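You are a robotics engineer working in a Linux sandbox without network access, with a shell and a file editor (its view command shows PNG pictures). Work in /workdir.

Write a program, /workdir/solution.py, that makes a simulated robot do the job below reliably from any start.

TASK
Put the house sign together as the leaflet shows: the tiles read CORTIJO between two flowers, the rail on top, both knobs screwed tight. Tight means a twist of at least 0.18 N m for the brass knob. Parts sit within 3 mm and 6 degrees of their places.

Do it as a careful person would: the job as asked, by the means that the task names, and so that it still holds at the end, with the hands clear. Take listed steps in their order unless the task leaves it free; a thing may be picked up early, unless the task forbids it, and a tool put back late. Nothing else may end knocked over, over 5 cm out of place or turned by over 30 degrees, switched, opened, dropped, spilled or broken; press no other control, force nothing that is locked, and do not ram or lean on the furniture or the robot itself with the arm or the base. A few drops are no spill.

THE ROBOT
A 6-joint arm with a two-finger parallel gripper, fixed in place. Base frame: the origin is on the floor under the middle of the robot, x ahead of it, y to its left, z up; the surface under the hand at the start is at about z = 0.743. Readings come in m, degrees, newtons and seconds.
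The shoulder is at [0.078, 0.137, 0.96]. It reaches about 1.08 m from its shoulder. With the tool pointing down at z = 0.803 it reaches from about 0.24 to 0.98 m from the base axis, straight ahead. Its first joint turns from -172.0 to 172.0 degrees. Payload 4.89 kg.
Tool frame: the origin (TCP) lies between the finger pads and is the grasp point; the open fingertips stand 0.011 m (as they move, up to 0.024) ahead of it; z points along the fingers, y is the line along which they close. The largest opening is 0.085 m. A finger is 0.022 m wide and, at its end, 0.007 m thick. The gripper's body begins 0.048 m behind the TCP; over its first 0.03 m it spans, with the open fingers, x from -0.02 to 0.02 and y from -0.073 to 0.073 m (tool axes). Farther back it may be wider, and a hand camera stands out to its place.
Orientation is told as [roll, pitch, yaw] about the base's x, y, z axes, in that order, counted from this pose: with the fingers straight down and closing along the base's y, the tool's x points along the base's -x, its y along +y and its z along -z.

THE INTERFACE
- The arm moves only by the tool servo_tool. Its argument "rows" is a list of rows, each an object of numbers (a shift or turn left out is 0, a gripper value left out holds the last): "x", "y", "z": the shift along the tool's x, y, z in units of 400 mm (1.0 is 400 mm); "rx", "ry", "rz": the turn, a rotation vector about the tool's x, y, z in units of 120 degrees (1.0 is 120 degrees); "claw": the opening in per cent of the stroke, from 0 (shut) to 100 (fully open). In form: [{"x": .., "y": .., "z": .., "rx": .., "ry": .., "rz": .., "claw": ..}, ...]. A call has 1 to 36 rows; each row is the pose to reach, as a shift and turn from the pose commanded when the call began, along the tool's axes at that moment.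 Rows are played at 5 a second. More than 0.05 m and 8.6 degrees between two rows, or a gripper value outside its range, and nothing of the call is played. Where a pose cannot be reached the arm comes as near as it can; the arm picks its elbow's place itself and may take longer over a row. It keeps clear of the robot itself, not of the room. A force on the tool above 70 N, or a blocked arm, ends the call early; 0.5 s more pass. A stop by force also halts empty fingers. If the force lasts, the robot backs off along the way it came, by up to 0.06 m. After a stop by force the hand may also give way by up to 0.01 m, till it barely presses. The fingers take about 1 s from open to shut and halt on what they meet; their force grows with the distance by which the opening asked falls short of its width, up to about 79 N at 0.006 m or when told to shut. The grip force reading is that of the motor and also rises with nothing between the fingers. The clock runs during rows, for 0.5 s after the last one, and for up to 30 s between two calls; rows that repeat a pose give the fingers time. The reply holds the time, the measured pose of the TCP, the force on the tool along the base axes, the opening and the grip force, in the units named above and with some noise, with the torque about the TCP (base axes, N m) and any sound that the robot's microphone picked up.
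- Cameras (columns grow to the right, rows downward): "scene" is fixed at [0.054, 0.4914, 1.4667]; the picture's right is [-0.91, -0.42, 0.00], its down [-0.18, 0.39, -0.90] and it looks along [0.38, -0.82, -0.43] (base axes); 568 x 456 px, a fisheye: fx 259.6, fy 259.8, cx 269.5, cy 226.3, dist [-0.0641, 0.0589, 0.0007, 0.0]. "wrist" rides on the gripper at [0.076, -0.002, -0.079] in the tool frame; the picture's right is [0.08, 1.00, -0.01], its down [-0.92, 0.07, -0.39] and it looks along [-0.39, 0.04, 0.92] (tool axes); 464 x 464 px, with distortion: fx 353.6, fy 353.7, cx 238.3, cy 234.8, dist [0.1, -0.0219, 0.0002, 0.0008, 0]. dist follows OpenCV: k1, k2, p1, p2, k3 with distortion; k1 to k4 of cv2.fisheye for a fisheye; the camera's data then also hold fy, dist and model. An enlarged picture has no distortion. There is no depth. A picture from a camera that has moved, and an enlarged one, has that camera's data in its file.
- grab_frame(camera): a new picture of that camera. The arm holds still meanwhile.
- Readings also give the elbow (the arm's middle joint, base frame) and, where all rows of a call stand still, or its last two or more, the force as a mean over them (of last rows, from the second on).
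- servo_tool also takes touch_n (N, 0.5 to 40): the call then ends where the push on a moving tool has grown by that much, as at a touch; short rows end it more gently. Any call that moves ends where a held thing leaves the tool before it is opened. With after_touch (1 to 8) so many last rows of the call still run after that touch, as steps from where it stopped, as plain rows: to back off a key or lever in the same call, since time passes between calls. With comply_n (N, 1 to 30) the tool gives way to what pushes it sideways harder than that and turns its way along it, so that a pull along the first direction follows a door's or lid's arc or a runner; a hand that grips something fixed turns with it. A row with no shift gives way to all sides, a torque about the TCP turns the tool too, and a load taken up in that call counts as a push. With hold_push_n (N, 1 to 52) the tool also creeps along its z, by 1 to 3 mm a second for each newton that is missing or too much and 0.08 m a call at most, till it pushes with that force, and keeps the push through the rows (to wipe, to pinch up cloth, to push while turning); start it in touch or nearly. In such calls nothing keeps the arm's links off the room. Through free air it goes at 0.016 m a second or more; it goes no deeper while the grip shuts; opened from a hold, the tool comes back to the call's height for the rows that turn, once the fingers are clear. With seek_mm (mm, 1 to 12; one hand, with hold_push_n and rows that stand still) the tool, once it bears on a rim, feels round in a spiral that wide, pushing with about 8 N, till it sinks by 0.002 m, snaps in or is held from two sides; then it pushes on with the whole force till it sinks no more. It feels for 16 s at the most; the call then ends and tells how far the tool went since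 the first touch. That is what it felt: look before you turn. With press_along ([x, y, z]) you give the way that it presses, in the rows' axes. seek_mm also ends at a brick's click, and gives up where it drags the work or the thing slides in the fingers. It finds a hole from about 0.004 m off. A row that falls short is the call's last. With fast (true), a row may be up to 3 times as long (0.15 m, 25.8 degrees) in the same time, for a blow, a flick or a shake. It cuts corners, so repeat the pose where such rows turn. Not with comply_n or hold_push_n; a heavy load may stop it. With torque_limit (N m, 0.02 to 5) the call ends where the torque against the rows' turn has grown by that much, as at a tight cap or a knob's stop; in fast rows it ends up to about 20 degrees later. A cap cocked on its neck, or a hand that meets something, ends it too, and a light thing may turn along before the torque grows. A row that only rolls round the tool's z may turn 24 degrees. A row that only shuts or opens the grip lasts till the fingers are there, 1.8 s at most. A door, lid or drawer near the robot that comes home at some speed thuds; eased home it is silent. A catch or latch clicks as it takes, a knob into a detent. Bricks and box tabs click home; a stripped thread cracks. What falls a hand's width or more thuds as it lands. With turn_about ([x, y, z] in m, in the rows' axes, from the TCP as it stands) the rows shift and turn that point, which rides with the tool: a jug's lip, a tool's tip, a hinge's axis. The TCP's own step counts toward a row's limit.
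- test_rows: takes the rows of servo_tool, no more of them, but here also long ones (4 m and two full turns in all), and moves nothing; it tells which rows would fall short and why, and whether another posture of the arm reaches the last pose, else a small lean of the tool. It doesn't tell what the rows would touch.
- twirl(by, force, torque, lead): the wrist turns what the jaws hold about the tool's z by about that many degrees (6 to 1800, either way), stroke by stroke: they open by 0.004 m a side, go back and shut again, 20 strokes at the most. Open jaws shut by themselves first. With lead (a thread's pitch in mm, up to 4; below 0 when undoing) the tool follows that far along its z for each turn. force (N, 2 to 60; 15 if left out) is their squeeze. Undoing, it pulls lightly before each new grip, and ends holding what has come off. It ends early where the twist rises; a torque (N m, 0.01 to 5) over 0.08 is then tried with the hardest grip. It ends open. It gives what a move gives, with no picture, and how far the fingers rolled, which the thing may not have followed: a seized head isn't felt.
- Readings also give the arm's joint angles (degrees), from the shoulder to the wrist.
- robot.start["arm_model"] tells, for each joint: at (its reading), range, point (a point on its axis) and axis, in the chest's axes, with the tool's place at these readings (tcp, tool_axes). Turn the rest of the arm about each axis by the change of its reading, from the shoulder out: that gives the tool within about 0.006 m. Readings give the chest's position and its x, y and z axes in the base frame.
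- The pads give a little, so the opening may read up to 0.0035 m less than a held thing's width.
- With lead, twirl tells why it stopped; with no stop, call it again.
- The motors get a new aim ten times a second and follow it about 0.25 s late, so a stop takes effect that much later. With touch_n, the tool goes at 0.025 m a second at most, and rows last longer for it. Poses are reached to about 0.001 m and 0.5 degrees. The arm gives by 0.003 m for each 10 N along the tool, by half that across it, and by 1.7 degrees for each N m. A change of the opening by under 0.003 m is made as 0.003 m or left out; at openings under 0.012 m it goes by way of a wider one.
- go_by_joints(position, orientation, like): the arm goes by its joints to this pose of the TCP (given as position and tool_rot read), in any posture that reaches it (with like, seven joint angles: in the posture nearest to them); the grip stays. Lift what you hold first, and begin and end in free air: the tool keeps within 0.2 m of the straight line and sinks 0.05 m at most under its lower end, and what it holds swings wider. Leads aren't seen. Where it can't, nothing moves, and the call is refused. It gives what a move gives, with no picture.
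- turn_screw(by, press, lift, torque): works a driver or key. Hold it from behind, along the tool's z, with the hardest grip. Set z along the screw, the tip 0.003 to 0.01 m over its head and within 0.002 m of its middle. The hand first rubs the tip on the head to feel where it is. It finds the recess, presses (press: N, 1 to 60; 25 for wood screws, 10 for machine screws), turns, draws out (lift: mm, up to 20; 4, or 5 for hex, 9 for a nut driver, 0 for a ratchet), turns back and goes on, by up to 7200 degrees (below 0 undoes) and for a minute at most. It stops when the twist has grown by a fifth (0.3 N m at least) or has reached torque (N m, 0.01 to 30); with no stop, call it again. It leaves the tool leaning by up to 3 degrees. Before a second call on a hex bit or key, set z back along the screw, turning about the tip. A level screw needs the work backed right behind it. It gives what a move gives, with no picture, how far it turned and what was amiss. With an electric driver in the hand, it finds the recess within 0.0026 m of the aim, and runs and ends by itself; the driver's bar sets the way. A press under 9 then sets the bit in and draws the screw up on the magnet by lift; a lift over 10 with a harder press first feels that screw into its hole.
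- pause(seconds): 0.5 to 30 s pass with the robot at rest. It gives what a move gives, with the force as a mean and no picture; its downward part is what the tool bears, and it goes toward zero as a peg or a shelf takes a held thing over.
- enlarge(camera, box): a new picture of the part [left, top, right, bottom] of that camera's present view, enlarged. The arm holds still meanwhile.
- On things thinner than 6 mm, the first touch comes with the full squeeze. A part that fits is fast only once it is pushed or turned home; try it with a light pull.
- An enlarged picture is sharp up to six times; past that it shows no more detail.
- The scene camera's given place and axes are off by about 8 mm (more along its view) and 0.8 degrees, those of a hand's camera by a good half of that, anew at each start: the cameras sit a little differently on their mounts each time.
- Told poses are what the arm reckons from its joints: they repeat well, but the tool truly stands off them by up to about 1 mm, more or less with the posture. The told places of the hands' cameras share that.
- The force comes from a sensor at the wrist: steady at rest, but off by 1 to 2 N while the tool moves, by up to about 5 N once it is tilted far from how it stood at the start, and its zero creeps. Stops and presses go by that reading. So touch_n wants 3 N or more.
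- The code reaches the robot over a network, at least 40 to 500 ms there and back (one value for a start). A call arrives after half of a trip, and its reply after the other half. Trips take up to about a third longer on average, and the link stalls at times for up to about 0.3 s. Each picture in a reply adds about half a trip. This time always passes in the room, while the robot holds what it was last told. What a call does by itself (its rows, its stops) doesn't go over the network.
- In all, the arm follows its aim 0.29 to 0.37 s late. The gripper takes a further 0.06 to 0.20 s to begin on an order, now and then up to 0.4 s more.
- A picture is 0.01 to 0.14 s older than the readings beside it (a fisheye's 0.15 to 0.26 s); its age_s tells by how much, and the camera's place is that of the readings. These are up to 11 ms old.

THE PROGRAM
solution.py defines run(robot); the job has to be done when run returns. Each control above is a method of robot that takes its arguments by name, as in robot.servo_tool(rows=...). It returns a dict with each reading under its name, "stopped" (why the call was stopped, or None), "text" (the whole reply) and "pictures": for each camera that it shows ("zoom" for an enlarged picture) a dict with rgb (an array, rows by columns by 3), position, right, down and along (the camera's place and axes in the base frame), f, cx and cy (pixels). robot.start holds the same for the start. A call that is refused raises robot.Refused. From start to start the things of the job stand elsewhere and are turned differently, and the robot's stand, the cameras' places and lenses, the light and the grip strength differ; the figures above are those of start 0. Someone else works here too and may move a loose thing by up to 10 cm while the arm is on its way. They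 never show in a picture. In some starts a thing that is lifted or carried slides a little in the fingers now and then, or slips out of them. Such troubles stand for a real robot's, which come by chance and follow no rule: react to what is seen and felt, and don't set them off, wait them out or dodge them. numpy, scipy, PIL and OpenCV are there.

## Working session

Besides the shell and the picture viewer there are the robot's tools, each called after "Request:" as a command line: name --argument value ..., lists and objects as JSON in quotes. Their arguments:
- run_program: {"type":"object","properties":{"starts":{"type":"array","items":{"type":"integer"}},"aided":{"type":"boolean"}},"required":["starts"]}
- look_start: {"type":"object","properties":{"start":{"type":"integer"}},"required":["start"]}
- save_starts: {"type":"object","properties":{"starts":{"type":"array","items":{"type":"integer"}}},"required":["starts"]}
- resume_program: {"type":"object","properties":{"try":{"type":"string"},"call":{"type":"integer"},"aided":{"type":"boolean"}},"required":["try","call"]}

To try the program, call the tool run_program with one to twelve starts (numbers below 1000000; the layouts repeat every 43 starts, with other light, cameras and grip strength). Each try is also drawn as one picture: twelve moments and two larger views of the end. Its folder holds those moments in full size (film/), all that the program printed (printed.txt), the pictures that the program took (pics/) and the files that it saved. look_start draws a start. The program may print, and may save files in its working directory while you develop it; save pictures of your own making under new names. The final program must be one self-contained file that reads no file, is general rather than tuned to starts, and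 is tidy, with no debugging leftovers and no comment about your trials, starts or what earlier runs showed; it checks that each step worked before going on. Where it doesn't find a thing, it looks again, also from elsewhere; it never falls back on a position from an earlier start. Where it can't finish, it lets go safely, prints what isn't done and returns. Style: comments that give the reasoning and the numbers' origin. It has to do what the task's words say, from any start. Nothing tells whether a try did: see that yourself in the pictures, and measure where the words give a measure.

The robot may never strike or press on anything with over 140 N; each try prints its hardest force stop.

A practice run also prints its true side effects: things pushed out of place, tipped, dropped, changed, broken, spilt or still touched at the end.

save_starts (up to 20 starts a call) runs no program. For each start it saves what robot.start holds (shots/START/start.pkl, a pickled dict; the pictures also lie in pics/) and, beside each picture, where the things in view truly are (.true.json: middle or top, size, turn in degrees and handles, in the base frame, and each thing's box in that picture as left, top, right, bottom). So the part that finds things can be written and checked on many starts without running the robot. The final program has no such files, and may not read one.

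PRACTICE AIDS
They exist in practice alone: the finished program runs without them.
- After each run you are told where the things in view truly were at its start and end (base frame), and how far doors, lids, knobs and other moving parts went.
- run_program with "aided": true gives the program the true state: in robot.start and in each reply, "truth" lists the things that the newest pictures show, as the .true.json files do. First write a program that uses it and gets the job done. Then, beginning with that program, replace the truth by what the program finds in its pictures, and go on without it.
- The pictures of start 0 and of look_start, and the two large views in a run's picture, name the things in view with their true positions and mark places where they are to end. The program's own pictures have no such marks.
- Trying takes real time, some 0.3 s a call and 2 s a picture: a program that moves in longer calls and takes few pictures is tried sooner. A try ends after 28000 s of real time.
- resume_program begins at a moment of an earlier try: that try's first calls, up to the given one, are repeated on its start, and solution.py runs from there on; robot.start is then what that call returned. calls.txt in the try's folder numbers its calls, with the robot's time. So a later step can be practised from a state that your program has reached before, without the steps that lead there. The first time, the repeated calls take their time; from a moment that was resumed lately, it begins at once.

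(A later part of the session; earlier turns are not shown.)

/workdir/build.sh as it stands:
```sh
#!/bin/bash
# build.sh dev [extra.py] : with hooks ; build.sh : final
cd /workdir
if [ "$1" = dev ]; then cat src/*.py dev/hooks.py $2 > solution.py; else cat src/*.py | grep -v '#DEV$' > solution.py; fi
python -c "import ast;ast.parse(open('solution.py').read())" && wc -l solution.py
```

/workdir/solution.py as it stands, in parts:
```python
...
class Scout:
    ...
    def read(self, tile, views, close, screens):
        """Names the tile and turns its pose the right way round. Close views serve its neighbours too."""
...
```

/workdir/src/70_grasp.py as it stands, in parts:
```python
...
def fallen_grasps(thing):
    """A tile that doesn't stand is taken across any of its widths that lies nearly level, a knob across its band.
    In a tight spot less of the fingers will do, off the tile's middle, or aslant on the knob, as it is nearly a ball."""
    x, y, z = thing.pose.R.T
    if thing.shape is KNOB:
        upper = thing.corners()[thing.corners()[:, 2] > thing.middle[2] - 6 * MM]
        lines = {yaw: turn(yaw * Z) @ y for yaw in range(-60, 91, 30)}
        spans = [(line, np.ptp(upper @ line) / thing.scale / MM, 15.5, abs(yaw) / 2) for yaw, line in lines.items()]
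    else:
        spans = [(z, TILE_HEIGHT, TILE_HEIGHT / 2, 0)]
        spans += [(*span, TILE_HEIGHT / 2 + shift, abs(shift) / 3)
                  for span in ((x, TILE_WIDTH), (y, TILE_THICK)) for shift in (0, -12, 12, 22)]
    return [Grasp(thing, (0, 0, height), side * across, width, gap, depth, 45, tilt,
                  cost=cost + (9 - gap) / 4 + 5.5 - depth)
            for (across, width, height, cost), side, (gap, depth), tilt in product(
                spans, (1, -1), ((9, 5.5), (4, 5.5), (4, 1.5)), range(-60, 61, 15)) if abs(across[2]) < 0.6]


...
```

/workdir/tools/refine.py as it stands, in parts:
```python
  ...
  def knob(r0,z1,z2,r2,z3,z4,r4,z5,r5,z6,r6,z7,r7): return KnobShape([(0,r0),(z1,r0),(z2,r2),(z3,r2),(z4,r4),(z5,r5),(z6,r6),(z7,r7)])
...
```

```bash
cd /workdir && sed -n 1,520p solution.py
```

```text
"""Puts the house sign together: nine tiles, the top rail, two brass knobs."""
from collections import Counter
from functools import lru_cache, partial
from itertools import islice, product

import cv2
import numpy as np
from scipy import ndimage
from scipy.optimize import least_squares
from scipy.spatial.transform import Rotation

MM = 0.001
X, Y, Z = np.eye(3)
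DOWN = np.diag([-1.0, 1.0, -1.0])  # the tool's axes at roll = pitch = yaw = 0


class Trouble(Exception):
    """A step did not work; the text says what was seen or felt."""


# ---------------------------------------------------------------- geometry

def norm(v):
    return np.linalg.norm(v, axis=-1)


def unit(v):
    return v / (norm(v)[..., None] + 1e-12)


def wrap(degrees):
    return (degrees + 180.0) % 360.0 - 180.0


def heading(v):
    return np.degrees(np.arctan2(v[1], v[0]))


def towards(degrees):
    return np.array([np.cos(np.radians(degrees)), np.sin(np.radians(degrees)), 0.0])


def turn(vector):
    """The rotation matrix of a rotation vector in degrees."""
    return cv2.Rodrigues(np.radians(np.asarray(vector, float)))[0]


def turn_of(matrix):
    return Rotation.from_matrix(matrix).as_rotvec(degrees=True)


def swing(a, b):
    """The shortest rotation vector that takes direction a to direction b."""
    axis = np.cross(a, b)
    return unit(axis) * np.degrees(np.arctan2(norm(axis), a @ b))


class Pose:
    """A place p and axes R (as columns)."""

    def __init__(self, p=(0, 0, 0), R=np.eye(3)):
        self.p, self.R = np.array(p, float), np.array(R, float)

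    def __mul__(self, other):
        return Pose(self.p + self.R @ other.p, self.R @ other.R)

    def inverse(self):
        return Pose(-self.R.T @ self.p, self.R.T)

    def out(self, points):
        """From this pose's own coordinates to those that it is given in."""
        return np.asarray(points, float) @ self.R.T + self.p

    def into(self, points):
        return (np.asarray(points, float) - self.p) @ self.R

    def shifted(self, by):
        return Pose(self.p + by, self.R)

    def at_height(self, z):
        return self.shifted((z - self.p[2]) * Z)

    def turned(self, vector, about=None):
        about = self.p if about is None else about
        return Pose(about + turn(vector) @ (self.p - about), turn(vector) @ self.R)

    def angle_to(self, other):
        return norm(turn_of(self.R.T @ other.R))

    @property
    def yaw(self):
        return heading(self.R[:, 0])


def upright(p, yaw):
    return Pose(p, turn(yaw * Z))


def levelled(axes):
    """The axes, turned until the steepest of them points straight up or down."""
    steepest = axes[:, np.argmax(abs(axes[2]))]
    return turn(swing(steepest * np.sign(steepest[2]), Z)) @ axes


def pointing(yaw, pitch=0.0):
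    """Tool axes with the fingers down, then raised by pitch towards the heading yaw."""
    return turn(yaw * Z) @ turn(-pitch * Y) @ DOWN


# ---------------------------------------------------------------- the arm

STROKE = 85 * MM
ROWS_PER_CALL = 36
ROW_SHIFT, ROW_TURN = 0.4, 120.0  # the units of servo_tool
FREE_STEP, FREE_TURN = 0.045, 7.5  # per row, just inside the limits of 0.05 m and 8.6 degrees


def tip_reach(opening):
    """How far the fingertips stand ahead of the TCP: on an arc from 24 mm shut to 11 mm open."""
    return (24.3 - 13.3 * (opening / STROKE) ** 2.4) * MM


class Arm:
    """Moves in the base frame. Every move is reckoned from the measured pose, so errors don't add up."""

    def __init__(self, robot):
        self.robot = robot
        self.note(robot.start)
        model = robot.start["arm_model"]
        point, axis = np.array(model["point"]), np.array(model["axis"])
        self.base = np.array(robot.start["chest position"]) + point[0]
        self.side = (point[5] - point[0]) @ axis[1]  # the wrist's offset from the arm's plane
        self.stretch = sum(norm(np.cross(point[b] - point[a], axis[1])) for a, b in ((1, 3), (3, 4)))
        self.knuckle = abs((point[6] - point[5]) @ axis[5])
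        self.hand = (np.array(model["tcp"]) - point[5]) @ axis[6]
        self.roll_limit = model["range"][6][1]

    def note(self, reply):
        self.reply = reply
        axes = Rotation.from_euler("xyz", reply["tool_rot"], degrees=True).as_matrix() @ DOWN
        self.pose = Pose(reply["position"], axes)
        self.opening = reply["gripper_width"]
        self.torque = np.array(reply["torque"])
        self.roll = reply["joint angles"][6]
        return reply

    def radius(self, p):
        return norm((p - self.base)[..., :2])

    def bearing(self, p):
        return heading(p - self.base)

    def around(self, radius, bearing, z):
        return np.append((self.base + radius * towards(bearing))[:2], z)

    def wrist(self, pose):
        return pose.out(-self.hand * Z)

    def posture(self, pose):
        """For a tool pose: where the forearm ends, and the angles of the first and last joint."""
        wrist = self.wrist(pose)
        first = self.bearing(wrist) - np.degrees(np.arcsin(min(1.0, self.side / self.radius(wrist))))
        across = towards(first + 90)
        link = unit(np.cross(pose.R[:, 2], across))
        last = heading([-link @ pose.R[:, 0], link @ pose.R[:, 1]])
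        return wrist - self.knuckle * link - self.side * across, first, last

    def overreach(self, pose):
        """Above 0 if the pose is too far away; 6 mm are kept in hand for corrections."""
        return norm(self.posture(pose)[0] - self.base) - self.stretch + 6 * MM

    def reaches(self, *poses):
        for pose in poses:
            wrist = self.wrist(pose)
            nearest = 0.45 if self.bearing(wrist) > 50 else 0.33  # on the left the elbow meets the camera's mast
            if (self.radius(wrist) < nearest or self.overreach(pose) > 0
                    or abs(self.posture(pose)[2]) > self.roll_limit - 5):
                return False
        return True

    def drawn_in(self, pose, radius=2.0):
        """The pose, brought towards the base until it is within reach and the wrist within the radius."""
        inward = -towards(self.bearing(self.wrist(pose)))
        pose = pose.shifted(max(0, self.radius(self.wrist(pose)) - radius) * inward)
        return pose.shifted(1.15 * max(0, self.overreach(pose)) * inward)  # the arm slopes by up to 30 degrees

    def between(self, a, b, step, degrees):
        """Poses from a to b. Seen from above the wrist goes straight, and the hand spins
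        the way round that its last joint allows, so that what it holds stays level."""
        leans, yaws = [], []
        for pose in (a, b):
            _, first, last = self.posture(pose)
            lean = swing(-Z, pose.R[:, 2])
            yaw = heading(-turn(-lean) @ pose.R[:, 0])
            leans.append(turn(-yaw * Z) @ lean)
            yaws.append(first - last + wrap(yaw - first + last))
        way = max(norm(b.p - a.p), norm(self.wrist(b) - self.wrist(a)))
        count = int(np.ceil(max(way / step, np.hypot(yaws[1] - yaws[0], norm(leans[1] - leans[0])) / degrees, 1)))
        while True:
            path = []
            for t in np.arange(1, count + 1) / count:
                yaw, lean, wrist, z = [(1 - t) * u + t * v for u, v in
                                       (yaws, leans, map(self.wrist, (a, b)), (a.p[2], b.p[2]))]
                axes = turn(yaw * Z) @ turn(lean) @ DOWN
                path.append(Pose(wrist + self.hand * axes[:, 2], axes).at_height(z))
            if all(p.angle_to(q) < FREE_TURN + 0.2 and norm(q.p - p.p) < FREE_STEP + MM
                   for p, q in zip([a] + path, path)):
                return path
            count += 1

    def play(self, path, opening=None, **options):
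        """Sends poses as rows. Tells whether all of them ran."""
        while path:
            rows = []
            for pose in path[:ROWS_PER_CALL]:
                # The arm follows in steps of 1 mm and 0.5 degrees along the base axes. Asking
                # for whole steps leaves half a step of error at the most.
                shift = np.rint((pose.p - self.pose.p) / MM) * MM
                twist = np.rint(turn_of(pose.R @ self.pose.R.T) / 0.5) * 0.5
                values = [*(shift @ self.pose.R / ROW_SHIFT), *(twist @ self.pose.R / ROW_TURN)]
                rows.append(dict(zip(("x", "y", "z", "rx", "ry", "rz"), map(float, values))))
            if opening is not None:
                rows[0]["claw"] = float(100 * opening / STROKE)
            reply = self.note(self.robot.servo_tool(rows=rows, **options))
            if reply["stopped"] or "out of reach" in reply["text"]:
                return False
            path = path[ROWS_PER_CALL:]
            if path:
                path = self.between(self.pose, path[0], FREE_STEP + 0.003, FREE_TURN) + path[1:]
        return True

    def move(self, *stations, step=FREE_STEP, degrees=FREE_TURN, opening=None, rest=0, **options):
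        """Straight lines through the stations. It dwells at the corners, which the lag would cut."""
        path, last = [], self.pose
        for station in stations:
            path += path[-1:] + self.between(last, station, step, degrees)
            last = station
        return self.play(path + path[-1:] * rest, opening, **options)

    def spin(self, by, rate=23.0, lead=0.0, **options):
        """Rolls the hand round its own axis, rate degrees a row, advancing by lead for each turn.
        Tells whether it got all the way."""
        count = int(np.clip(np.ceil(abs(by) / rate), 1, ROWS_PER_CALL))
        rows = [{"rz": float(angle / ROW_TURN), "z": float(lead * angle / 360 / ROW_SHIFT)}
                for angle in by * np.arange(1, count + 1) / count]
        return not self.note(self.robot.servo_tool(rows=rows, **options))["stopped"]

    def grip(self, opening):
        self.play([self.pose], opening)
        return self.opening

    def feel(self):
        """Takes new readings at rest."""
        self.note(self.robot.pause(seconds=0.5))


# ---------------------------------------------------------------- pictures

def blur(image, sigma):
    return cv2.GaussianBlur(image, (0, 0), sigma)


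def sample(image, pixels):
    """The image's values at an array of (column, row) places."""
    flat = np.asarray(pixels, np.float32).reshape(-1, 2)
    padded = np.concatenate([flat, np.zeros((1000 - len(flat) % 1000, 2), np.float32)]).reshape(-1, 1000, 2)
    values = cv2.remap(image, padded, None, cv2.INTER_LINEAR, borderMode=cv2.BORDER_REPLICATE)
    return values.reshape((-1,) + image.shape[2:])[:len(flat)].reshape(pixels.shape[:-1] + image.shape[2:])


def behind(eye, points, boxes):
    """Which points are hidden from the eye by boxes, each a pair of its low and high corner."""
    way = points - eye
    way = np.where(abs(way) < 1e-9, 1e-9, way)
    hidden = np.zeros(points.shape[:-1], bool)
    for low, high in boxes:
        a, b = (low - eye) / way, (high - eye) / way
        enter, leave = np.minimum(a, b).max(-1), np.maximum(a, b).min(-1)
        hidden |= (enter < leave) & (enter < 1) & (leave > 0)
    return hidden


def box(x, y, z):
    """A box from three ranges in mm; a single number means plus and minus that much."""
    return np.array([sorted(span) if np.ndim(span) else (-span, span) for span in (x, y, z)], float).T * MM


def corners(solid):
    return np.array(list(product(*solid.T)))


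def finger_boxes(opening):
    """In tool axes, from the fingers' measured outline: each pad, its back, which thickens
    in steps, and the links, which spread out towards the gripper's body."""
    half, tip = opening / 2 / MM, tip_reach(opening) / MM
    steps = [(11.5, 0, 7.5, -0.5, 38), (11.5, 4, 12, 5, 10), (12, 4, 14.5, 9, 40), (20, 3, 34, 36, 62)]
    return [box(width, (side * (half + inner), side * (half + outer)), (tip - back, tip - front))
            for width, inner, outer, front, back in steps for side in (-1, 1)]


class Grid:
    """A level raster: columns run along x, rows along y."""

    def __init__(self, centre, half, cell):
        self.cell, self.count = cell, int(2 * half / cell) + 1
        self.origin = np.asarray(centre[:2], float) - cell * (self.count // 2)

    def place(self, column, row, z):
        column, row, z = np.broadcast_arrays(column, row, z)
        return np.stack([self.origin[0] + column * self.cell, self.origin[1] + row * self.cell, z], -1)

    def places(self, z):
        return self.place(*np.meshgrid(np.arange(self.count), np.arange(self.count)), z)

    def cells(self, points):
        return (np.asarray(points)[..., :2] - self.origin) / self.cell


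class View:
    """An undistorted picture of the wrist camera. lens.mount corrects the camera's told pose."""

    def __init__(self, picture, lens, tool, opening):
        self.picture, self.lens, self.tool, self.opening = picture, lens, tool, opening
        self.rgb, self.smoothed = picture["rgb"].astype(np.float32), {}
        self.size = self.rgb.shape[1::-1]
        self.f, self.centre = picture["f"], np.array([picture["cx"], picture["cy"]])
        self.told = told_pose(picture)
        self.clear = np.ones(self.rgb.shape[:2], np.uint8)  # 0 where the fingers are in the way
        for solid in finger_boxes(opening):
            self.cover(tool.out(corners(solid + np.array([[-lens.doubt], [lens.doubt]]))))

    @property
    def pose(self):
        return self.told * self.lens.mount

    def repainted(self, rgb):
        """The same view with other pixels, and with the fingers not masked."""
        view = View({**self.picture, "rgb": rgb}, self.lens, self.tool, self.opening)
        view.clear[:] = 1
        return view

    def smooth(self, sigma):
        sigma = max(0.7, round(0.6 * sigma))
        if sigma not in self.smoothed:
            self.smoothed[sigma] = blur(self.rgb, sigma)
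        return self.smoothed[sigma]

    def cover(self, points):
        outline = cv2.convexHull(np.clip(self.project(points), -2e4, 2e4).astype(np.int32))
        cv2.fillConvexPoly(self.clear, outline, 0)

    def project(self, points):
        local = self.pose.into(points)
        return self.f * local[..., :2] / np.maximum(local[..., 2:], 0.01) + self.centre

    def shows(self, pixels, margin=3):
        inside = ((pixels > margin) & (pixels < np.array(self.size) - 1 - margin)).all(-1)
        return inside & (sample(self.clear, pixels) > 0)

    def flatten(self, image, grid, z):
        """The image as it would lie on the grid at height z, and where it is valid."""
        pose = self.pose
        lens = np.array([[self.f, 0, self.centre[0]], [0, self.f, self.centre[1]], [0, 0, 1]])
        warp = lens @ pose.R.T @ np.column_stack([grid.cell * X, grid.cell * Y, grid.place(0, 0, z) - pose.p])
        shape = (grid.count, grid.count)
        flat = cv2.warpPerspective(image, warp, shape, flags=cv2.INTER_LINEAR | cv2.WARP_INVERSE_MAP,
                                   borderMode=cv2.BORDER_REPLICATE)
        clear = cv2.erode(self.clear, np.ones((5, 5)), borderValue=0)
        valid = cv2.warpPerspective(clear, warp, shape, flags=cv2.INTER_NEAREST | cv2.WARP_INVERSE_MAP)
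        index = np.arange(grid.count)
        return flat, (valid > 0) & (warp[2, 0] * index + warp[2, 1] * index[:, None] + warp[2, 2] > 0)


def told_pose(picture):
    axes = np.column_stack([picture["right"], picture["down"], picture["along"]])
    return Pose(picture["position"], Rotation.from_matrix(axes).as_matrix())


class Lens:
    """The wrist camera."""

    def __init__(self, arm):
        self.arm = arm
        picture = arm.robot.grab_frame(camera="wrist")["pictures"]["wrist"]
        self.f, self.centre = picture["f"], np.array([picture["cx"], picture["cy"]])
        self.size = np.array(picture["rgb"].shape[1::-1])
        self.bracket = arm.pose.inverse() * told_pose(picture)
        self.mount = Pose()
        self.doubt = 7 * MM  # how far off the fingers may appear; the told place is about 5 mm out

    def at(self, tool):
        return tool * self.bracket * self.mount

    def pixels(self, tool, points):
        local = self.at(tool).into(points)
        return self.f * local[..., :2] / np.maximum(local[..., 2:], 0.01) + self.centre

    def look(self, points=None, margin=8 * MM):
        """A picture enlarged to the points with a margin round them, or the whole view."""
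        low, high = np.zeros(2), self.size
        if points is not None:
            points = np.reshape(points, (-1, 3))
            pixels = np.clip(self.pixels(self.arm.pose, points), 0, self.size)
            distance = norm(points.mean(0) - self.at(self.arm.pose).p)
            half = np.ptp(pixels, axis=0).max() / 2 + self.f * margin / distance
            half = np.clip(half, self.size.min() / 12, self.size.min() / 2)  # sharp up to six times
            middle = np.clip((pixels.min(0) + pixels.max(0)) / 2, half, self.size - half)
            low, high = middle - half, middle + half
        reply = self.arm.robot.enlarge(camera="wrist", box=[int(round(v)) for v in (*low, *high)])
        return View(reply["pictures"]["zoom"], self, self.arm.pose, self.arm.opening)

    def aimed(self, point, axes, distance, row=-0.15):
        """The tool pose with these axes that has the point a little above the picture's middle."""
        return Pose(point - axes @ self.at(Pose()).out(distance * unit(np.array([0, row, 1.0]))), axes)


# ---------------------------------------------------------------- fitting shapes to edges

def strokes(lines, spacing):
    """Points along straight lines, clear of their ends, and the lines' directions there."""
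    points, tangents = [], []
    for a, b in lines:
        count = max(2, int(norm(b - a) / spacing))
        points.append(a + np.outer((np.arange(count) + 0.75) / (count + 0.5), b - a))
        tangents.append(np.tile(unit(b - a), (count, 1)))
    return np.concatenate(points), np.concatenate(tangents)


def box_lines(solid, foot=True):
    ends = corners(solid)
    return [(ends[i], ends[i | bit]) for i in range(8) for bit in (1, 2, 4)
            if not i & bit and (foot or (i | bit) & 1)]


def ring(centre, radius, count):
    angle = np.arange(count) * 2 * np.pi / count
    spokes = np.column_stack([np.cos(angle), np.sin(angle), np.zeros(count)])
    return centre + radius * spokes, np.cross(Z, spokes)


def joined(*parts):
    return tuple(np.concatenate(column) for column in zip(*parts))


class Shape:
    """Boxes that fill and hide space, and edges that show, at nominal size."""

    enough = 0.68  # in its true place a shape matches over 0.8 of its edges, elsewhere seldom 0.65

    def __init__(self, boxes, edges):
        self.boxes = np.array(boxes)
        self.corners = np.concatenate([corners(solid) for solid in self.boxes])
        self.points, self.tangents = edges

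    def edges(self, eye):
        core = self.boxes + np.array([[0.3 * MM], [-0.3 * MM]])
        shown = ~behind(eye, self.points, core)
        return self.points[shown], self.tangents[shown]


class Thing:
    def __init__(self, shape, pose, scale, name=None):
        self.shape, self.pose, self.scale, self.name = shape, pose, scale, name
        self.match = 0.0  # the share of its edges that the last fit found
        self.evidence = 0.0  # how many more points on them that is than chance would give

    def moved(self, pose):
        return Thing(self.shape, pose, self.scale, self.name)

    def out(self, points):
        return self.pose.out(self.scale * np.asarray(points))

    def into(self, points):
        return self.pose.into(points) / self.scale

    @property
    def middle(self):
        return self.out(self.shape.boxes[0].mean(0))

    @property
    def stands(self):
        return self.pose.R[2, 2] > np.cos(np.radians(4))

    def resting(self, axes, spot):
        """The pose with these axes that has its middle over the spot, and its lowest corner at that height."""
        turned = self.moved(Pose(R=axes))
        return Pose(spot - np.append(turned.middle[:2], turned.corners()[:, 2].min()), axes)

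    def seen(self, allowance=0.0):
        """Whether the last fit found it. Where it was expected, a little less evidence will do."""
        return self.match > self.shape.enough - allowance

    def corners(self):
        return self.out(self.shape.corners)

    def hides(self, eye, points):
        return behind(self.into(eye), self.into(points), self.shape.boxes + np.array([[-0.5 * MM], [0.5 * MM]]))

    def distance(self, points):
        local = self.into(points)[..., None, :]
        outside = np.maximum(self.shape.boxes[:, 0] - local, local - self.shape.boxes[:, 1])
        return self.scale * (norm(np.maximum(outside, 0)) + np.minimum(outside.max(-1), 0)).min(-1)


class Probes:
    """Short scans across each edge of a thing that the views should show. Each gives, over
    the offset from the expected place, how strong an edge the picture has there (0 to 1)."""
    STEPS = np.linspace(-1, 1, 41)

    def __init__(self, thing, views, reach, others=()):
        parts = [self.scan(thing, view, reach, others) for view in views]
        parts = [part for part in parts if part]
        self.count = sum(len(part[0]) for part in parts)
        if parts:
            self.points, self.normals, self.reach, self.pixel, self.strength = joined(*parts)

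    def scan(self, thing, view, reach, others):
        eye = view.pose.p
        points, tangents = thing.shape.edges(thing.into(eye))
        points, tangents = thing.out(points), tangents @ thing.pose.R.T
```

```bash
cd /workdir && python - <<'E'
p='src/70_grasp.py'
s=open(p).read()
old="In a tight spot less of the fingers will do, off the tile's middle, or aslant on the knob, as it is nearly a ball."
new="In a tight spot less of the fingers will do: off the tile's middle, or aslant on the nearly round knob."
assert old in s
open(p,'w').write(s.replace(old,new))
E
./build.sh && awk 'length>120' solution.py; python -m pyflakes solution.py 2>/dev/null; sed -n 520,1060p solution.py
```

```text
2152 solution.py
        points, tangents = thing.out(points), tangents @ thing.pose.R.T
        normals = np.cross(unit(points - eye), tangents)
        keep = (norm(normals) > 0.15) & view.shows(view.project(points), 5)
        for other in others:
            keep[keep] = ~other.hides(eye, points[keep])
        if not keep.any():
            return None
        points, tangents, normals = points[keep], tangents[keep], unit(normals[keep])
        pixel = norm(points - eye) / view.f
        reach = np.maximum(reach, 3 * pixel)
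        across = points[:, None] + (reach[:, None] * self.STEPS)[..., None] * normals[:, None]
        colours = sum(sample(view.smooth(np.median(reach / pixel) / 20),
                             view.project(across + (along * pixel[:, None] * tangents)[:, None]))
                      for along in (-2, -0.7, 0.7, 2)) / 4
        # The change of colour over about a pixel, against the brightness there; 4 % counts as half an edge.
        change = norm(np.gradient(colours, axis=1)) * np.maximum(20 * pixel / reach, 1)[:, None]
        change = ndimage.gaussian_filter1d(change, 1.0, axis=1, mode="nearest")
        change /= norm(colours).mean(1, keepdims=True) + 40
        return points, normals, reach, pixel, change / (change + 0.04)

    def at(self, offsets):
        index = np.clip(np.rint(20 + 20 * offsets / self.reach).astype(int), 0, 40)
        return self.strength[np.arange(self.count), index]

    def peaks(self, expected, spread):
        """For each scan the best edge near the expected offset: its offset and strength."""
        s = self.strength
        left, middle, right = s[:, :-2], s[:, 1:-1], s[:, 2:]
        fine = np.clip((right - left) / np.maximum(2 * (2 * middle - left - right), 1e-9), -0.5, 0.5)
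        offsets = (self.STEPS[1:-1] + fine / 20) * self.reach[:, None]
        height = middle * ((middle >= left) & (middle > right))
        best = np.argmax(height / (1 + ((offsets - expected[:, None]) / spread[:, None]) ** 2), axis=1)
        rows = np.arange(self.count)
        return offsets[rows, best], height[rows, best]

    def tolerance(self):
        return np.hypot(0.4 * MM, 0.7 * self.pixel)  # bevels and the arm's error, and the picture's blur

    def match(self):
        if self.count < 6:
            return 0.0
        offsets, height = self.peaks(np.zeros(self.count), self.tolerance())
        return np.mean(np.minimum(height / 0.4, 1) * np.exp(-0.5 * (offsets / self.tolerance()) ** 2))


# How freely a fit may change a thing: shifts along (mm) and turns about (degrees) the given axes, scale.
ON_TABLE = (10, 10, 0, 0, 0, 10, 0)
AT_ANY_HEIGHT = (10, 10, 3, 0, 0, 10, 0)
ANYHOW = (8, 8, 8, 15, 15, 10, 0)


def fit(thing, views, reaches, freedom=ON_TABLE, others=(), axes=np.eye(3)):
    """Moves the thing so that its edges meet those in the views, looking less far (mm) in each round."""
    units = np.array([MM] * 3 + [np.radians(1)] * 3 + [1])
    free = np.flatnonzero(freedom)
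    slack = (np.array(freedom) * units)[free]
    others = [other for other in others if other is not thing]
    total = np.zeros(len(free))
    for reach in reaches:
        probes = Probes(thing, views, reach * MM, others)
        if probes.count < 6:
            break
        levers = probes.points - thing.pose.p
        effect = np.column_stack([probes.normals @ axes, np.cross(levers, probes.normals) @ axes,
                                  (levers * probes.normals).sum(1)])[:, free]
        # Begin at the best of many moves within reach, lest the nearest wrong edge capture the fit.
        span = np.minimum(slack, 0.8 * reach * MM / (abs(effect).max(0) + 1e-9))
        trials = np.random.default_rng(0).uniform(-1, 1, (600, len(free))) * span
        trials *= np.linspace(0, 1, len(trials))[:, None] ** 0.3
        move = trials[np.argmax(probes.at(trials @ effect.T) @ (1 / probes.tolerance()))]
        for widen in (0.25, 0.15, 0.1, 0.05):
            spread = probes.tolerance() + widen * reach * MM
            offsets, height = probes.peaks(effect @ move, 1.5 * spread)
            weight = height ** 2 / (spread ** 2 + (offsets - effect @ move) ** 2)
            move = np.linalg.solve((effect.T * weight) @ effect + np.diag(slack ** -2.0),
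                                   (effect.T * weight) @ offsets - total / slack ** 2)
        total += move
        change = np.zeros(7)
        change[free] = move
        thing.pose = thing.pose.turned(axes @ np.degrees(change[3:6])).shifted(axes @ change[:3])
        thing.scale *= 1 + change[6]
    probes = Probes(thing, views, 1.5 * MM, others)
    thing.match = probes.match()
    thing.evidence = probes.count * max(0.0, thing.match - 0.75 * thing.shape.enough)
    return thing


# ---------------------------------------------------------------- checking the camera

TOLD_TABLE = 0.743  # good to about 1 cm


def grain(view, grid, z):
    """The fine pattern of the surface at height z, free of exposure and shading."""
    flat, valid = view.flatten(np.log(view.rgb.sum(2) + 30), grid, z)
    return blur(flat, 1.0) - blur(flat, 4.0), valid


def match_patch(first, second, column, row, half, search):
    """Where a patch of the first image lies in the second, and how firmly in each direction."""
    def cut(image, r):
        return image[row - r:row + r + 1, column - r:column + r + 1]

    scores = cv2.matchTemplate(cut(second, half + search), cut(first, half), cv2.TM_CCOEFF_NORMED)
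    _, best, _, (u, v) = cv2.minMaxLoc(scores[1:-1, 1:-1])
    k = scores[v:v + 3, u:u + 3].astype(float)
    twist = (k[0, 2] + k[2, 0] - k[0, 0] - k[2, 2]) / 4
    bend, axes = np.linalg.eigh([[2 * best - k[1, 0] - k[1, 2], twist], [twist, 2 * best - k[0, 1] - k[2, 1]]])
    if best < 0.7 or bend[1] < 0.05:
        return None
    slope = np.array([k[1, 2] - k[1, 0], k[2, 1] - k[0, 1]]) / 2
    fine = axes @ np.clip(slope @ axes / np.maximum(bend, 0.01), -1, 1)
    firmness = np.sqrt(np.clip(bend - 0.02, 0, 0.2) / 0.2)  # a grain line holds only across itself
    return np.array([column + u, row + v]) + 1 - search + fine, firmness[:, None] * axes.T


def match_grain(views, grid, z, half, search):
    """Patches of the table, 24 mm apart, each followed from one view that shows it to the next."""
    layers = [grain(view, grid, z) for view in views]
    images = [np.clip(image, -0.04, 0.04) for image, _ in layers]  # so that things don't outweigh the grain
    reach, matches = half + 3, []
    for row in range(60, grid.count - 60, 24):
        for column in range(60, grid.count - 60, 24):
            showing = [i for i, (_, valid) in enumerate(layers)
                       if valid[row - reach:row + reach + 1:reach, column - reach:column + reach + 1:reach].all()]
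            for i, j in zip(showing, showing[1:] + showing[:1]):
                found = i != j and match_patch(images[i], images[j], column, row, half, search)
                if found:
                    matches.append((i, j, views[i].pose.into(grid.place(column, row, z)),
                                    views[j].pose.into(grid.place(*found[0], z)), found[1]))
    if len(matches) < 50:
        raise Trouble("the views of the table have too little in common to check the camera")
    return [np.array(part) for part in zip(*matches)]


def seen_tcp(views):
    """Where the open fingers put the TCP, in the camera's axes. In the mean of many views they
    alone stay sharp. A finger is 22 mm wide and 6.5 mm thick, 1.5 mm of that being its pad."""
    mean = views[0].repainted(np.mean([view.rgb for view in views], axis=0))
    half, tip = mean.opening / 2 / MM, tip_reach(STROKE) / MM
    lines = [((-11, 0, -20), (-11, 0, 8)), ((11, 1.5, -20), (11, 1.5, 9)), ((11, 6.5, -20), (11, 6.5, 9)),
             ((-8, 0, tip), (8, 0, tip)), ((11, 1.5, tip), (11, 6.5, tip))]
    lines = (np.array(lines) + half * Y) * MM
    shape = Shape([box(1, 1, 1)], strokes([*lines, *(lines * [1, -1, 1])], 1.5 * MM))
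    fingers = max((fit(Thing(shape, mean.tool * Pose((x * MM, 0, z * MM)), 1.0), [mean], (9, 5, 3, 1.5, 1),
                       (8, 8, 8, 0, 0, 0, 0)) for x in (-6, 0, 6) for z in (-6, 0, 6)), key=lambda t: t.match)
    if fingers.match < 0.6:
        raise Trouble("the fingers can't be made out in the wrist camera")
    return mean.pose.into(fingers.pose.p)


def calibrate(lens, views, centre):
    """Finds the camera's error on its mount and the table's height: the fingers must appear where
    they are, and the wood grain of all views must coincide. Returns that height."""
    grid = Grid(centre, 0.5, 1 * MM)
    eyes, axes = np.array([v.told.p for v in views]), np.array([v.told.R for v in views])

    def mount(x):
        return Pose(x[:3] * MM, turn(x[3:6] / 10))  # in mm and tenths of a degree, both off by about 5

    def landing(x, which, directions):
        eye = eyes[which] + axes[which] @ mount(x).p
        ray = np.einsum("nij,nj->ni", axes[which], directions @ mount(x).R.T)
        return (eye + ray * (TOLD_TABLE + x[6] * MM - eye[:, 2:]) / ray[:, 2:])[:, :2]

    def misfit(x, tolerance, tcp, first, second, from_first, from_second, firmness):
        gap = np.einsum("nij,nj->ni", firmness, landing(x, first, from_first) - landing(x, second, from_second))
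        gap = np.sign(gap) * tolerance * np.sqrt(np.log1p((gap / MM / tolerance) ** 2))  # spares wrong matches
        return np.concatenate([gap.ravel(), 50 * (lens.bracket * mount(x)).out(tcp) / MM, x[:6] / 10])

    x = np.zeros(7)
    x[:3] = (lens.bracket.into(np.zeros(3)) - seen_tcp(views)) / MM
    # The first search covers 1 cm of table height and a degree of the mount, seen from opposite sides.
    for half, search, tolerances in ((26, 24, (5, 1.5)), (18, 6, (0.7,)), (14, 3, (0.5,))):
        lens.mount = mount(x)
        data = [seen_tcp(views), *match_grain(views, grid, TOLD_TABLE + x[6] * MM, half, search)]
        for tolerance in tolerances:
            x = least_squares(misfit, x, args=(tolerance, *data), max_nfev=25, ftol=1e-5).x
        if abs(x).max() > 30:
            raise Trouble("the views don't agree with what is told of the camera and the table")
    lens.mount, lens.doubt = mount(x), 1 * MM
    return TOLD_TABLE + x[6] * MM


# ---------------------------------------------------------------- the parts
# Sizes in mm, measured in enlarged pictures of a kit whose tiles are 60 mm tall. A kit's parts share
# one scale, which is found from its frame. x runs the way that the sign reads, -y is its front.

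TILE_WIDTH, TILE_THICK, TILE_HEIGHT = 30.2, 7.2, 59.8
PITCH = 33.5  # from pocket to pocket
POCKET_FLOOR, LIP_TOP, WALL_TOP = 12.0, 23.0, 36.4
STUD, POST_TOP, STUD_TOP = 160.7, 72.1, 89.5  # STUD: from the frame's middle
RAIL_HALF, RAIL_WIDTH, RAIL_THICK, RAIL_LIP = 171.5, 17.8, 5.5, 7.5
KNOB_WIDTH = 24.8
KNOB_PROFILE = [(0, 9), (4, 9), (7, 12.4), (16, 12.4), (21.6, 9), (24, 4), (28, 5), (33, 1)]  # height, radius


def tile_shape():
    """Its origin is the middle of its foot."""
    body = box(TILE_WIDTH / 2, TILE_THICK / 2, (0, TILE_HEIGHT))
    shown = box(TILE_WIDTH / 2, TILE_THICK / 2, (20, TILE_HEIGHT))  # a holder or a pocket hides the rest
    lines = box_lines(shown, foot=False)
    top, sides = [[line for line in lines if (line[0][2] == line[1][2]) == level] for level in (True, False)]
    return Shape([body], joined(strokes(top, 2.4 * MM), strokes(sides, 6 * MM)))


def frame_shape():
    """Its origin is the middle of its underside."""
    plate = box(177.5, 35, (0, 6))
    posts = [box((end * STUD - 7.8, end * STUD + 7.8), 7.8, (6, POST_TOP)) for end in (-1, 1)]
    rings = [box((end * 168, end * 192.5), 2.5, (30, 70)) for end in (-1, 1)]
    studs = [box((end * STUD - 3, end * STUD + 3), 3, (POST_TOP, STUD_TOP)) for end in (-1, 1)]
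    walls = [box(150.5, (-7, -4), (6, LIP_TOP)), box(150.5, (4, 7), (6, WALL_TOP))]
    sides, ends = [[line for line in box_lines(plate, foot=False) if line[0][k] != line[1][k]] for k in (0, 1)]
    return Shape([plate, *posts, *rings, *studs, *walls],
                 joined(strokes(sides, 9 * MM), strokes(ends, 4 * MM),
                        *[strokes(box_lines(post, foot=False), 4 * MM) for post in posts]))


def rail_shape():
    """Its origin is the middle of the face that rests on the posts; the lips hang below that."""
    bar = box(RAIL_HALF, RAIL_WIDTH / 2, (0, RAIL_THICK))
    lips = [box(150.5, (side * 5.5, side * 7.6), (-RAIL_LIP, 1)) for side in (-1, 1)]
    profile = np.array([(150.5, 4.2, 0), (150.5, 4.2, -3), (150.5, 7.5, -RAIL_LIP), (150.5, 7.5, 0)]) * MM
    lip_lines = [*zip(profile, profile * (-1, 1, 1)), *zip(profile, profile[1:])]
    lip_lines += [(a * (-1, 1, 1), b * (-1, 1, 1)) for a, b in lip_lines[len(profile):]]
    lines = box_lines(bar) + [*np.array(lip_lines), *np.array(lip_lines) * (1, -1, 1)]
    holes = [ring(np.array([end * STUD, 0, z]) * MM, 3.9 * MM, 12) for end in (-1, 1) for z in (0, RAIL_THICK)]
    return Shape([bar, *lips],
                 joined(*[strokes([(a, b)], 6 * MM if norm(b - a) > 0.1 else 2.5 * MM) for a, b in lines], *holes))


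class KnobShape(Shape):
    """A turned part. Its origin is the middle of its foot, where the thread opens."""

    enough = 0.54  # brass mirrors the wood round it, so it may match only 0.6; bare wood gives up to 0.5

    def __init__(self, profile=KNOB_PROFILE):
        self.heights, self.radii = np.array(profile).T * MM
        creases = profile[:4] + profile[5:] + [(0, 4.2)]  # the dome is smooth; the thread's mouth is countersunk
        super().__init__([box(10, 10, (0, 24)), box(12.4, 5, (7, 16)), box(5, 12.4, (7, 16)), box(4, 4, (24, 33))],
                         joined(*[ring(z * MM * Z, r * MM, int(8 + 2 * r)) for z, r in creases]))
        self.corners = np.concatenate([ring(z * Z, r, 16)[0] for z, r in zip(self.heights, self.radii)])

    def edges(self, eye):
        lines = []
        for z0, z1, r0, r1 in zip(self.heights, self.heights[1:], self.radii, self.radii[1:]):
            # A cone's outline runs where its surface normal is square to the line of sight.
            cosine = (r0 + (r1 - r0) * (eye[2] - z0) / (z1 - z0)) / (norm(eye[:2]) + 1e-9)
            for side in (-1, 1) if abs(cosine) < 1 else ():
                spoke = towards(heading(eye) + side * np.degrees(np.arccos(cosine)))
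                lines.append((r0 * spoke + z0 * Z, r1 * spoke + z1 * Z))
        points, tangents = joined((self.points, self.tangents), *[strokes([line], 2.2 * MM) for line in lines])
        way = points[:, None] + unit(eye - points)[:, None] * np.geomspace(0.7 * MM, 30 * MM, 14)[:, None]
        inside = norm(way[..., :2]) < np.interp(way[..., 2], self.heights, self.radii, 0, 0) - 0.15 * MM
        return points[~inside.any(1)], tangents[~inside.any(1)]


TILE, FRAME, RAIL, KNOB = tile_shape(), frame_shape(), rail_shape(), KnobShape()
WHOLE_TILE = Shape(TILE.boxes, joined(*[strokes([(a, b)], norm(b - a) / 6.5) for a, b in box_lines(TILE.boxes[0])]))
HOLDER = Shape([box(24, 13, (0, 16)), box(24, 28, (0, 5.5))], ((), ()))  # the piece of a holder round one tile
BUMP = Shape([box(8, 3, (-10, 0))], ((), ()))  # something unseen that a fingertip has met
ON_SIDE = turn(90 * Y)  # the axes of a part that lies with its top end towards x
# ---------------------------------------------------------------- finding the parts

def mosaic(views, grid, z, feature):
    """The mean over the views of a feature of the picture as it would lie at height z.
    Only what is at that height falls on the same cells in all of them."""
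    total, count = 0, np.float32(0.01)
    for view in views:
        flat, valid = view.flatten(view.rgb, grid, z)
        total, count = total + feature(flat, view) * valid[..., None], count + valid[..., None]
    return total / count, count


def warmth(rgb):
    return (rgb[..., 0] - rgb[..., 2]) / (rgb[..., 0] + rgb[..., 2] + 20)


def iron_and_wood(flat, view):
    """Wood of any stain is warm in colour. Iron has less than half as much red, and a tint of 0.2 at the most."""
    pixels = view.rgb[::4, ::4]
    red = np.median(np.append(pixels[warmth(pixels) > 0.15, 0], 128))
    tint = np.ptp(flat, axis=-1) / (flat.max(-1) + flat.min(-1) + 20)
    iron = np.clip((0.7 - flat[..., 0] / red) / 0.2, 0, 1) * np.clip((0.33 - tint) / 0.1, 0, 1)
    return np.dstack([iron, np.clip(warmth(flat) / 0.06 - 1, 0, 1) * (1 - iron)]).astype(np.float32)


def edge_field(flat, view):
    """Edges as vectors at twice the angle of their normals, so that dark to light and light to dark agree."""
    flat = blur(flat, 0.7)
    gx, gy = cv2.Scharr(flat, -1, 1, 0, scale=1 / 32), cv2.Scharr(flat, -1, 0, 1, scale=1 / 32)
    add = np.ones((1, 3))
    cosine, sine = cv2.transform(gx * gx - gy * gy, add), cv2.transform(2 * gx * gy, add)
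    square = cv2.magnitude(cosine, sine) + 1e-6
    change = np.sqrt(square) / (blur(cv2.transform(flat, add), 2) / np.sqrt(3) + 40)
    return np.dstack([cosine, sine]) * (change / (change + 0.03) / square)[..., None].astype(np.float32)


def patch_mean(image, size, offset=(0, 0)):
    """For each cell the mean over a rectangle of this size that lies this far from it (in cells)."""
    mean = cv2.blur(image, tuple(2 * int(v / 2) + 1 for v in size))
    return cv2.warpAffine(mean, np.array([[1.0, 0, -offset[0]], [0, 1, -offset[1]]]), image.shape[::-1])


def summits(score, count):
    rows, columns = np.nonzero((score == cv2.dilate(score, np.ones((9, 9)))) & (score > 0.3 * score.max()))
    order = np.argsort(-score[rows, columns])[:count]
    return zip(columns[order], rows[order])


def best_places(image, grid, z, yaws, rate, count, apart):
    """Rates the image turned to each yaw. Gives the best ratings and poses, none close to a better one."""
    found, middle = [], (grid.count // 2,) * 2
    for yaw in yaws:
        warp = cv2.getRotationMatrix2D(middle, yaw, 1)
        score = rate(cv2.warpAffine(image, warp, image.shape[:2]), yaw)
        found += [(score[row, column], upright(grid.place(*cv2.invertAffineTransform(warp) @ (column, row, 1), z), yaw))
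                  for column, row in summits(score, count)]
    best = []
    for score, pose in sorted(found, key=lambda item: -item[0]):
        if len(best) < count and all(norm(pose.p - other.p) > apart for _, other in best):
            best.append((score, pose))
    return best


def dark_bars(views, grid, z, length, width, gap):
    """Bars of iron with none a gap away. That is wood on one side; on the other it may be the leaflet."""
    length, width, gap = np.array([length, width, gap]) / grid.cell

    def rate(image, yaw):
        iron, wood = cv2.split(image)
        woods, irons = [np.maximum(*[patch_mean(layer, (length, 5), (0, k * (width / 2 + gap))) for k in (-1, 1)])
                        for layer in (wood, iron)]
        ends = [patch_mean(iron, (7, width), (k * (length / 2 + gap), 0)) for k in (-1, 1)]
        return patch_mean(iron, (length, width)) ** 2 * np.sqrt(abs(woods * (1 - irons))) * (1 - 0.15 * sum(ends))

    return best_places(mosaic(views, grid, z, iron_and_wood)[0], grid, z, range(0, 180, 2), rate, 4, 0.04)


def shared_edges(views, grid, z):
    """Thin edges at height z. Few views prove less than many; wood grain runs on evenly and cancels."""
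    field, count = mosaic(views, grid, z, edge_field)
    return (field - blur(field, 3)) * count / (count + 1.5)


def rectangles(views, grid, z, length, width, count):
    length, width = length / grid.cell, width / grid.cell

    def rate(field, yaw):
        across = field @ towards(2 * yaw)[:2].astype(np.float32)
        sides = [-patch_mean(across, (length - 3, 1), (0, k * width / 2)) for k in (-1, 1)]
        ends = [patch_mean(across, (1, width - 2), (k * length / 2, 0)) for k in (-1, 1)]
        return sum(sides) + np.minimum(*sides) + 0.5 * sum(ends)

    return best_places(shared_edges(views, grid, z), grid, z, range(0, 180, 5), rate, count, 9 * MM)


def circles(views, grid, z, radius, count):
    x, y = np.meshgrid(*[np.arange(-15, 16)] * 2)
    rim = np.exp(-0.5 * ((np.hypot(x, y) - radius / grid.cell) / 1.2) ** 2 + 2j * np.arctan2(y, x))
    rim /= abs(rim).sum()

    def rate(field, yaw):
        return cv2.filter2D(field[..., 0], -1, rim.real) + cv2.filter2D(field[..., 1], -1, rim.imag)

    field, seen = mosaic(views, grid, z, edge_field)
    return best_places(field * seen / (seen + 1.5), grid, z, [0], rate, count, 18 * MM)


# ---------------------------------------------------------------- reading the tiles

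FLOWER, BLANK = "flower", "blank"
SIGN = [FLOWER, *"CORTIJO", FLOWER]

# The glaze as brush strokes, traced from enlarged pictures: the width, then x and z along it (mm).
LEFT_BOW = (3.8, -4.5, 36, -6.7, 33, -7.3, 29.5, -6.7, 26, -4.5, 23)
RIGHT_BOW = (3.8, 4.5, 36, 6.7, 33, 7.3, 29.5, 6.7, 26, 4.5, 23)
STEM, FOOT_SERIF = (4.2, 0, 36.8, 0, 22.2), (1.1, -4.3, 20.9, 4.3, 20.9)
BRUSH_STROKES = {
    "C": [LEFT_BOW, (1.6, 7.3, 34, 7.3, 37.3, 2, 38.2, -4, 37), (1.6, 7.5, 25, 7.5, 21.8, 2, 20.7, -4, 22)],
    "O": [LEFT_BOW, RIGHT_BOW, (1.4, -4, 37.2, 0, 38.2, 4, 37.2), (1.4, -4, 21.8, 0, 20.7, 4, 21.8)],
    "R": [(4.2, -5, 36.8, -5, 22.2), (3.8, 3, 36.3, 4.7, 33.5, 2, 29, 6, 22.3), (1.2, -9, 38, 2, 38),
          (1.4, -4, 28.9, 2, 28.9), (1.1, -9, 20.9, -1, 20.9), (1.1, 5, 20.9, 9.3, 20.9)],
    "T": [STEM, FOOT_SERIF, (1.5, -8.2, 34.3, -8, 38, 8, 38, 8.2, 34.3)],
    "I": [STEM, FOOT_SERIF, (1.1, -4.2, 38.1, 4.2, 38.1)],
    "J": [(4.2, 1.7, 36.8, 1.7, 25, 0.3, 23), (1.6, 0, 21, -5, 21.3, -5.2, 24.2), (1.1, -2.5, 38.1, 5.6, 38.1)],
    FLOWER: [(19.6, 0, 37.3, 0, 37.3), (2.6, 0, 28, 0, 10), (4.5, -9, 21.5, -3, 16, 3, 16, 9, 21.5)],
}
FACE = np.stack(np.meshgrid(np.arange(-12, 12.1, 0.5), -TILE_THICK / 2, np.arange(18, 48.1, 0.5)), -1)[0] * MM


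def paint(brush_strokes):
    """The glaze at the points of FACE, and 1 mm to the sides and 2 mm up and down for a slight misfit."""
    canvas = np.ones((265, 345), np.float32)  # in tenths of a mm, rows along x
    for width, *path in brush_strokes:
        points = np.rint((np.reshape(path, (-1, 2)) - (-13.2, 15.8))[:, ::-1] * 10).astype(np.int32)
        cv2.polylines(canvas, [points], False, 0, int(10 * width))
    return blur(canvas, 7)[2::5, 2::5].copy()


GLAZES = {name: paint(brush_strokes) for name, brush_strokes in BRUSH_STROKES.items()}


def in_sight(eye, points, things):
    shown = np.ones(points.shape[:-1], bool)
    for thing in things:
        shown &= ~thing.hides(eye, points)
    return shown


def glaze_ratings(rgb, shown):
    """Blue and red glaze both lack green. Shadows are divided out for the letters, whose strokes
    are under 7 mm wide; the flower is broader than that and shows in the plain picture."""
    green = blur(rgb[..., 1], 0.8) + 1
    even = green / blur(cv2.morphologyEx(green, cv2.MORPH_CLOSE, np.ones((15, 15))), 2)
    return {name: max(np.nan_to_num(cv2.matchTemplate(glaze, image, cv2.TM_CCOEFF_NORMED, mask=shown), posinf=0).max()
                      for image in (green, even)) for name, glaze in GLAZES.items()}


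def lacks_dots(tile, view, neighbours):
    """O and I read the same upside down, but only a tile's top border has three blue dots, 10 mm apart.
    They have under 0.7 of the red that the yellow between them has."""
    x, z = np.meshgrid(np.arange(-10, 11, 5), np.linspace(53.5, 58.5, 11))
    points = tile.out(np.dstack([x, 0 * x - TILE_THICK / 2, z]) * MM)
    pixels = view.project(points)
    if not (view.shows(pixels) & in_sight(view.pose.p, points, neighbours)).all():
        return False
    red = sample(view.smooth(1), pixels)[..., 0]
    return (red[:, ::2].max(1) > 0.85 * red[:, 1::2].min(1)).all()


def read_face(tile, views, neighbours):
    """What the best view shows on the tile's face: a name, BLANK, or None if it can't be told."""
    best, most, points = None, 500, tile.out(FACE)  # fewer than 500 pixels blur the serifs away
    for view in views:
        pixels = view.project(points)
        area = abs(np.linalg.det([pixels[-1, 0] - pixels[0, 0], pixels[0, -1] - pixels[0, 0]]))
        if area > most and tile.into(view.pose.p)[1] < 0:
            shown = (view.shows(pixels) & in_sight(view.pose.p, points, neighbours)).astype(np.uint8)
            if shown.mean() > 0.6 and area * shown.mean() ** 3 > most:
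                best, most, ratings = view, area * shown.mean() ** 3, glaze_ratings(sample(view.rgb, pixels), shown)
    if not best:
        return None
    # The right glaze rates over 0.87, and the next best lacks at least 2.9 times as much.
    second, first = sorted(ratings, key=ratings.get)[-2:]
    if ratings[first] > 0.8 and 1 - ratings[second] > 1.8 * (1 - ratings[first]):
        return None if first in "OI" and lacks_dots(tile, best, neighbours) else first
    return BLANK if ratings[first] < 0.65 else None


def wall_evidence(frame, view):
    """Above 0 if the frame's tall wall is at its back, as supposed. Seen from 18 to 38 degrees to
    one side, the wall's top makes an edge, and its mirror image lies against plain iron."""
    eye = frame.into(view.pose.p) - WALL_TOP * MM * Z
    along, across = np.meshgrid(np.arange(-130, 131, 4), np.linspace(-2.5, 2.5, 11), indexing="ij")
    pixels = np.array([view.project(frame.out(np.dstack([along, y + across, WALL_TOP + 0 * along]) * MM))
                       for y in (6.4, -6.4)])
    shown = view.shows(pixels).all((0, 2))
    if shown.sum() < 15 or not 18 < abs(heading(eye[:0:-1])) < 38:
        return 0.0
    back, front = np.log(sample(view.rgb, pixels[:, shown]).sum(-1).mean(1) + 30).std(1)
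    return np.log((back + 0.01) / (front + 0.01))



# ---------------------------------------------------------------- getting about above the table

@lru_cache(maxsize=None)
def finger_points(opening_mm):
    """Points on the fingers' surfaces, closer together than a tile is thick."""
    points = []
    for solid in finger_boxes(opening_mm * MM):
        lines = [np.linspace(low, high, int((high - low) / (6.5 * MM)) + 2) for low, high in solid.T]
        lattice = np.stack(np.meshgrid(*lines), -1).reshape(-1, 3)
        points.append(lattice[((lattice == solid[0]) | (lattice == solid[1])).any(1)])
    return np.concatenate(points)


def pad_axes(across):
    """For fingers that close along this line: the level way between them, that line, and the steepest way."""
    up = unit(Z - across[2] * across)
    return np.column_stack([np.cross(across, up), across, up])


def way_up(tool, lift):
    """The stations that take open fingers off a thing: along their pads, then straight up."""
    clear = tool.shifted(25 * MM * pad_axes(tool.R[:, 1])[:, 2])
    return clear, clear.at_height(tool.p[2] + lift)


class Area:
    """A convex area, seen from above, that grows as places are added."""

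    def __init__(self):
        self.outline = np.zeros((0, 2))

    def add(self, points):
        points = np.concatenate([self.outline, np.reshape(points, (-1, 3))[:, :2]])
        self.outline = cv2.convexHull(points.astype(np.float32))[:, 0].astype(float)

    def beyond(self, points):
        """How far the points lie outside; below 0 inside."""
        outward = unit(np.roll(self.outline, -1, axis=0) - self.outline)[:, ::-1] * (1, -1)
        outward = np.concatenate([outward, unit(outward + np.roll(outward, 1, axis=0))])  # blunts the corners
        return (np.asarray(points)[..., :2] @ outward.T - (self.outline @ outward.T).max(0)).max(-1)


class Bench:
    """What is known of the table and the things on it, and how the hand gets about above them."""

    def __init__(self, arm, lens):
        self.arm, self.lens = arm, lens
        self.table = TOLD_TABLE  # until the first survey measures it
        self.frame, self.loose = None, []
        self.clutter = []  # holders and the like, whose places are only inferred
        self.fitted = {}  # the parts in the frame, with their poses in its coordinates
        self.held = None  # the part in the hand, with its pose in the tool's coordinates
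        self.top = Area()  # where parts have stood, so that there is table top
        self.room = Area()  # that, and all between it and the robot

    def assembly(self, frame):
        return [frame] + [part.moved(frame.pose * part.pose) for part in self.fitted.values()]

    def parts(self):
        return (self.assembly(self.frame) if self.frame else []) + self.loose

    def things(self, but=None):
        return [thing for thing in self.parts() + self.clutter if thing is not but]

    def in_hand(self):
        return [self.held.moved(self.arm.pose * self.held.pose)] if self.held else []

    def strike(self, thing):
        self.frame = None if thing is self.frame else self.frame
        self.loose = [other for other in self.loose if other is not thing]

    def note_place(self, thing):
        self.top.add(thing.middle if thing.shape is RAIL else thing.corners())  # the rail's ends may overhang
        self.room.add(thing.corners())
```

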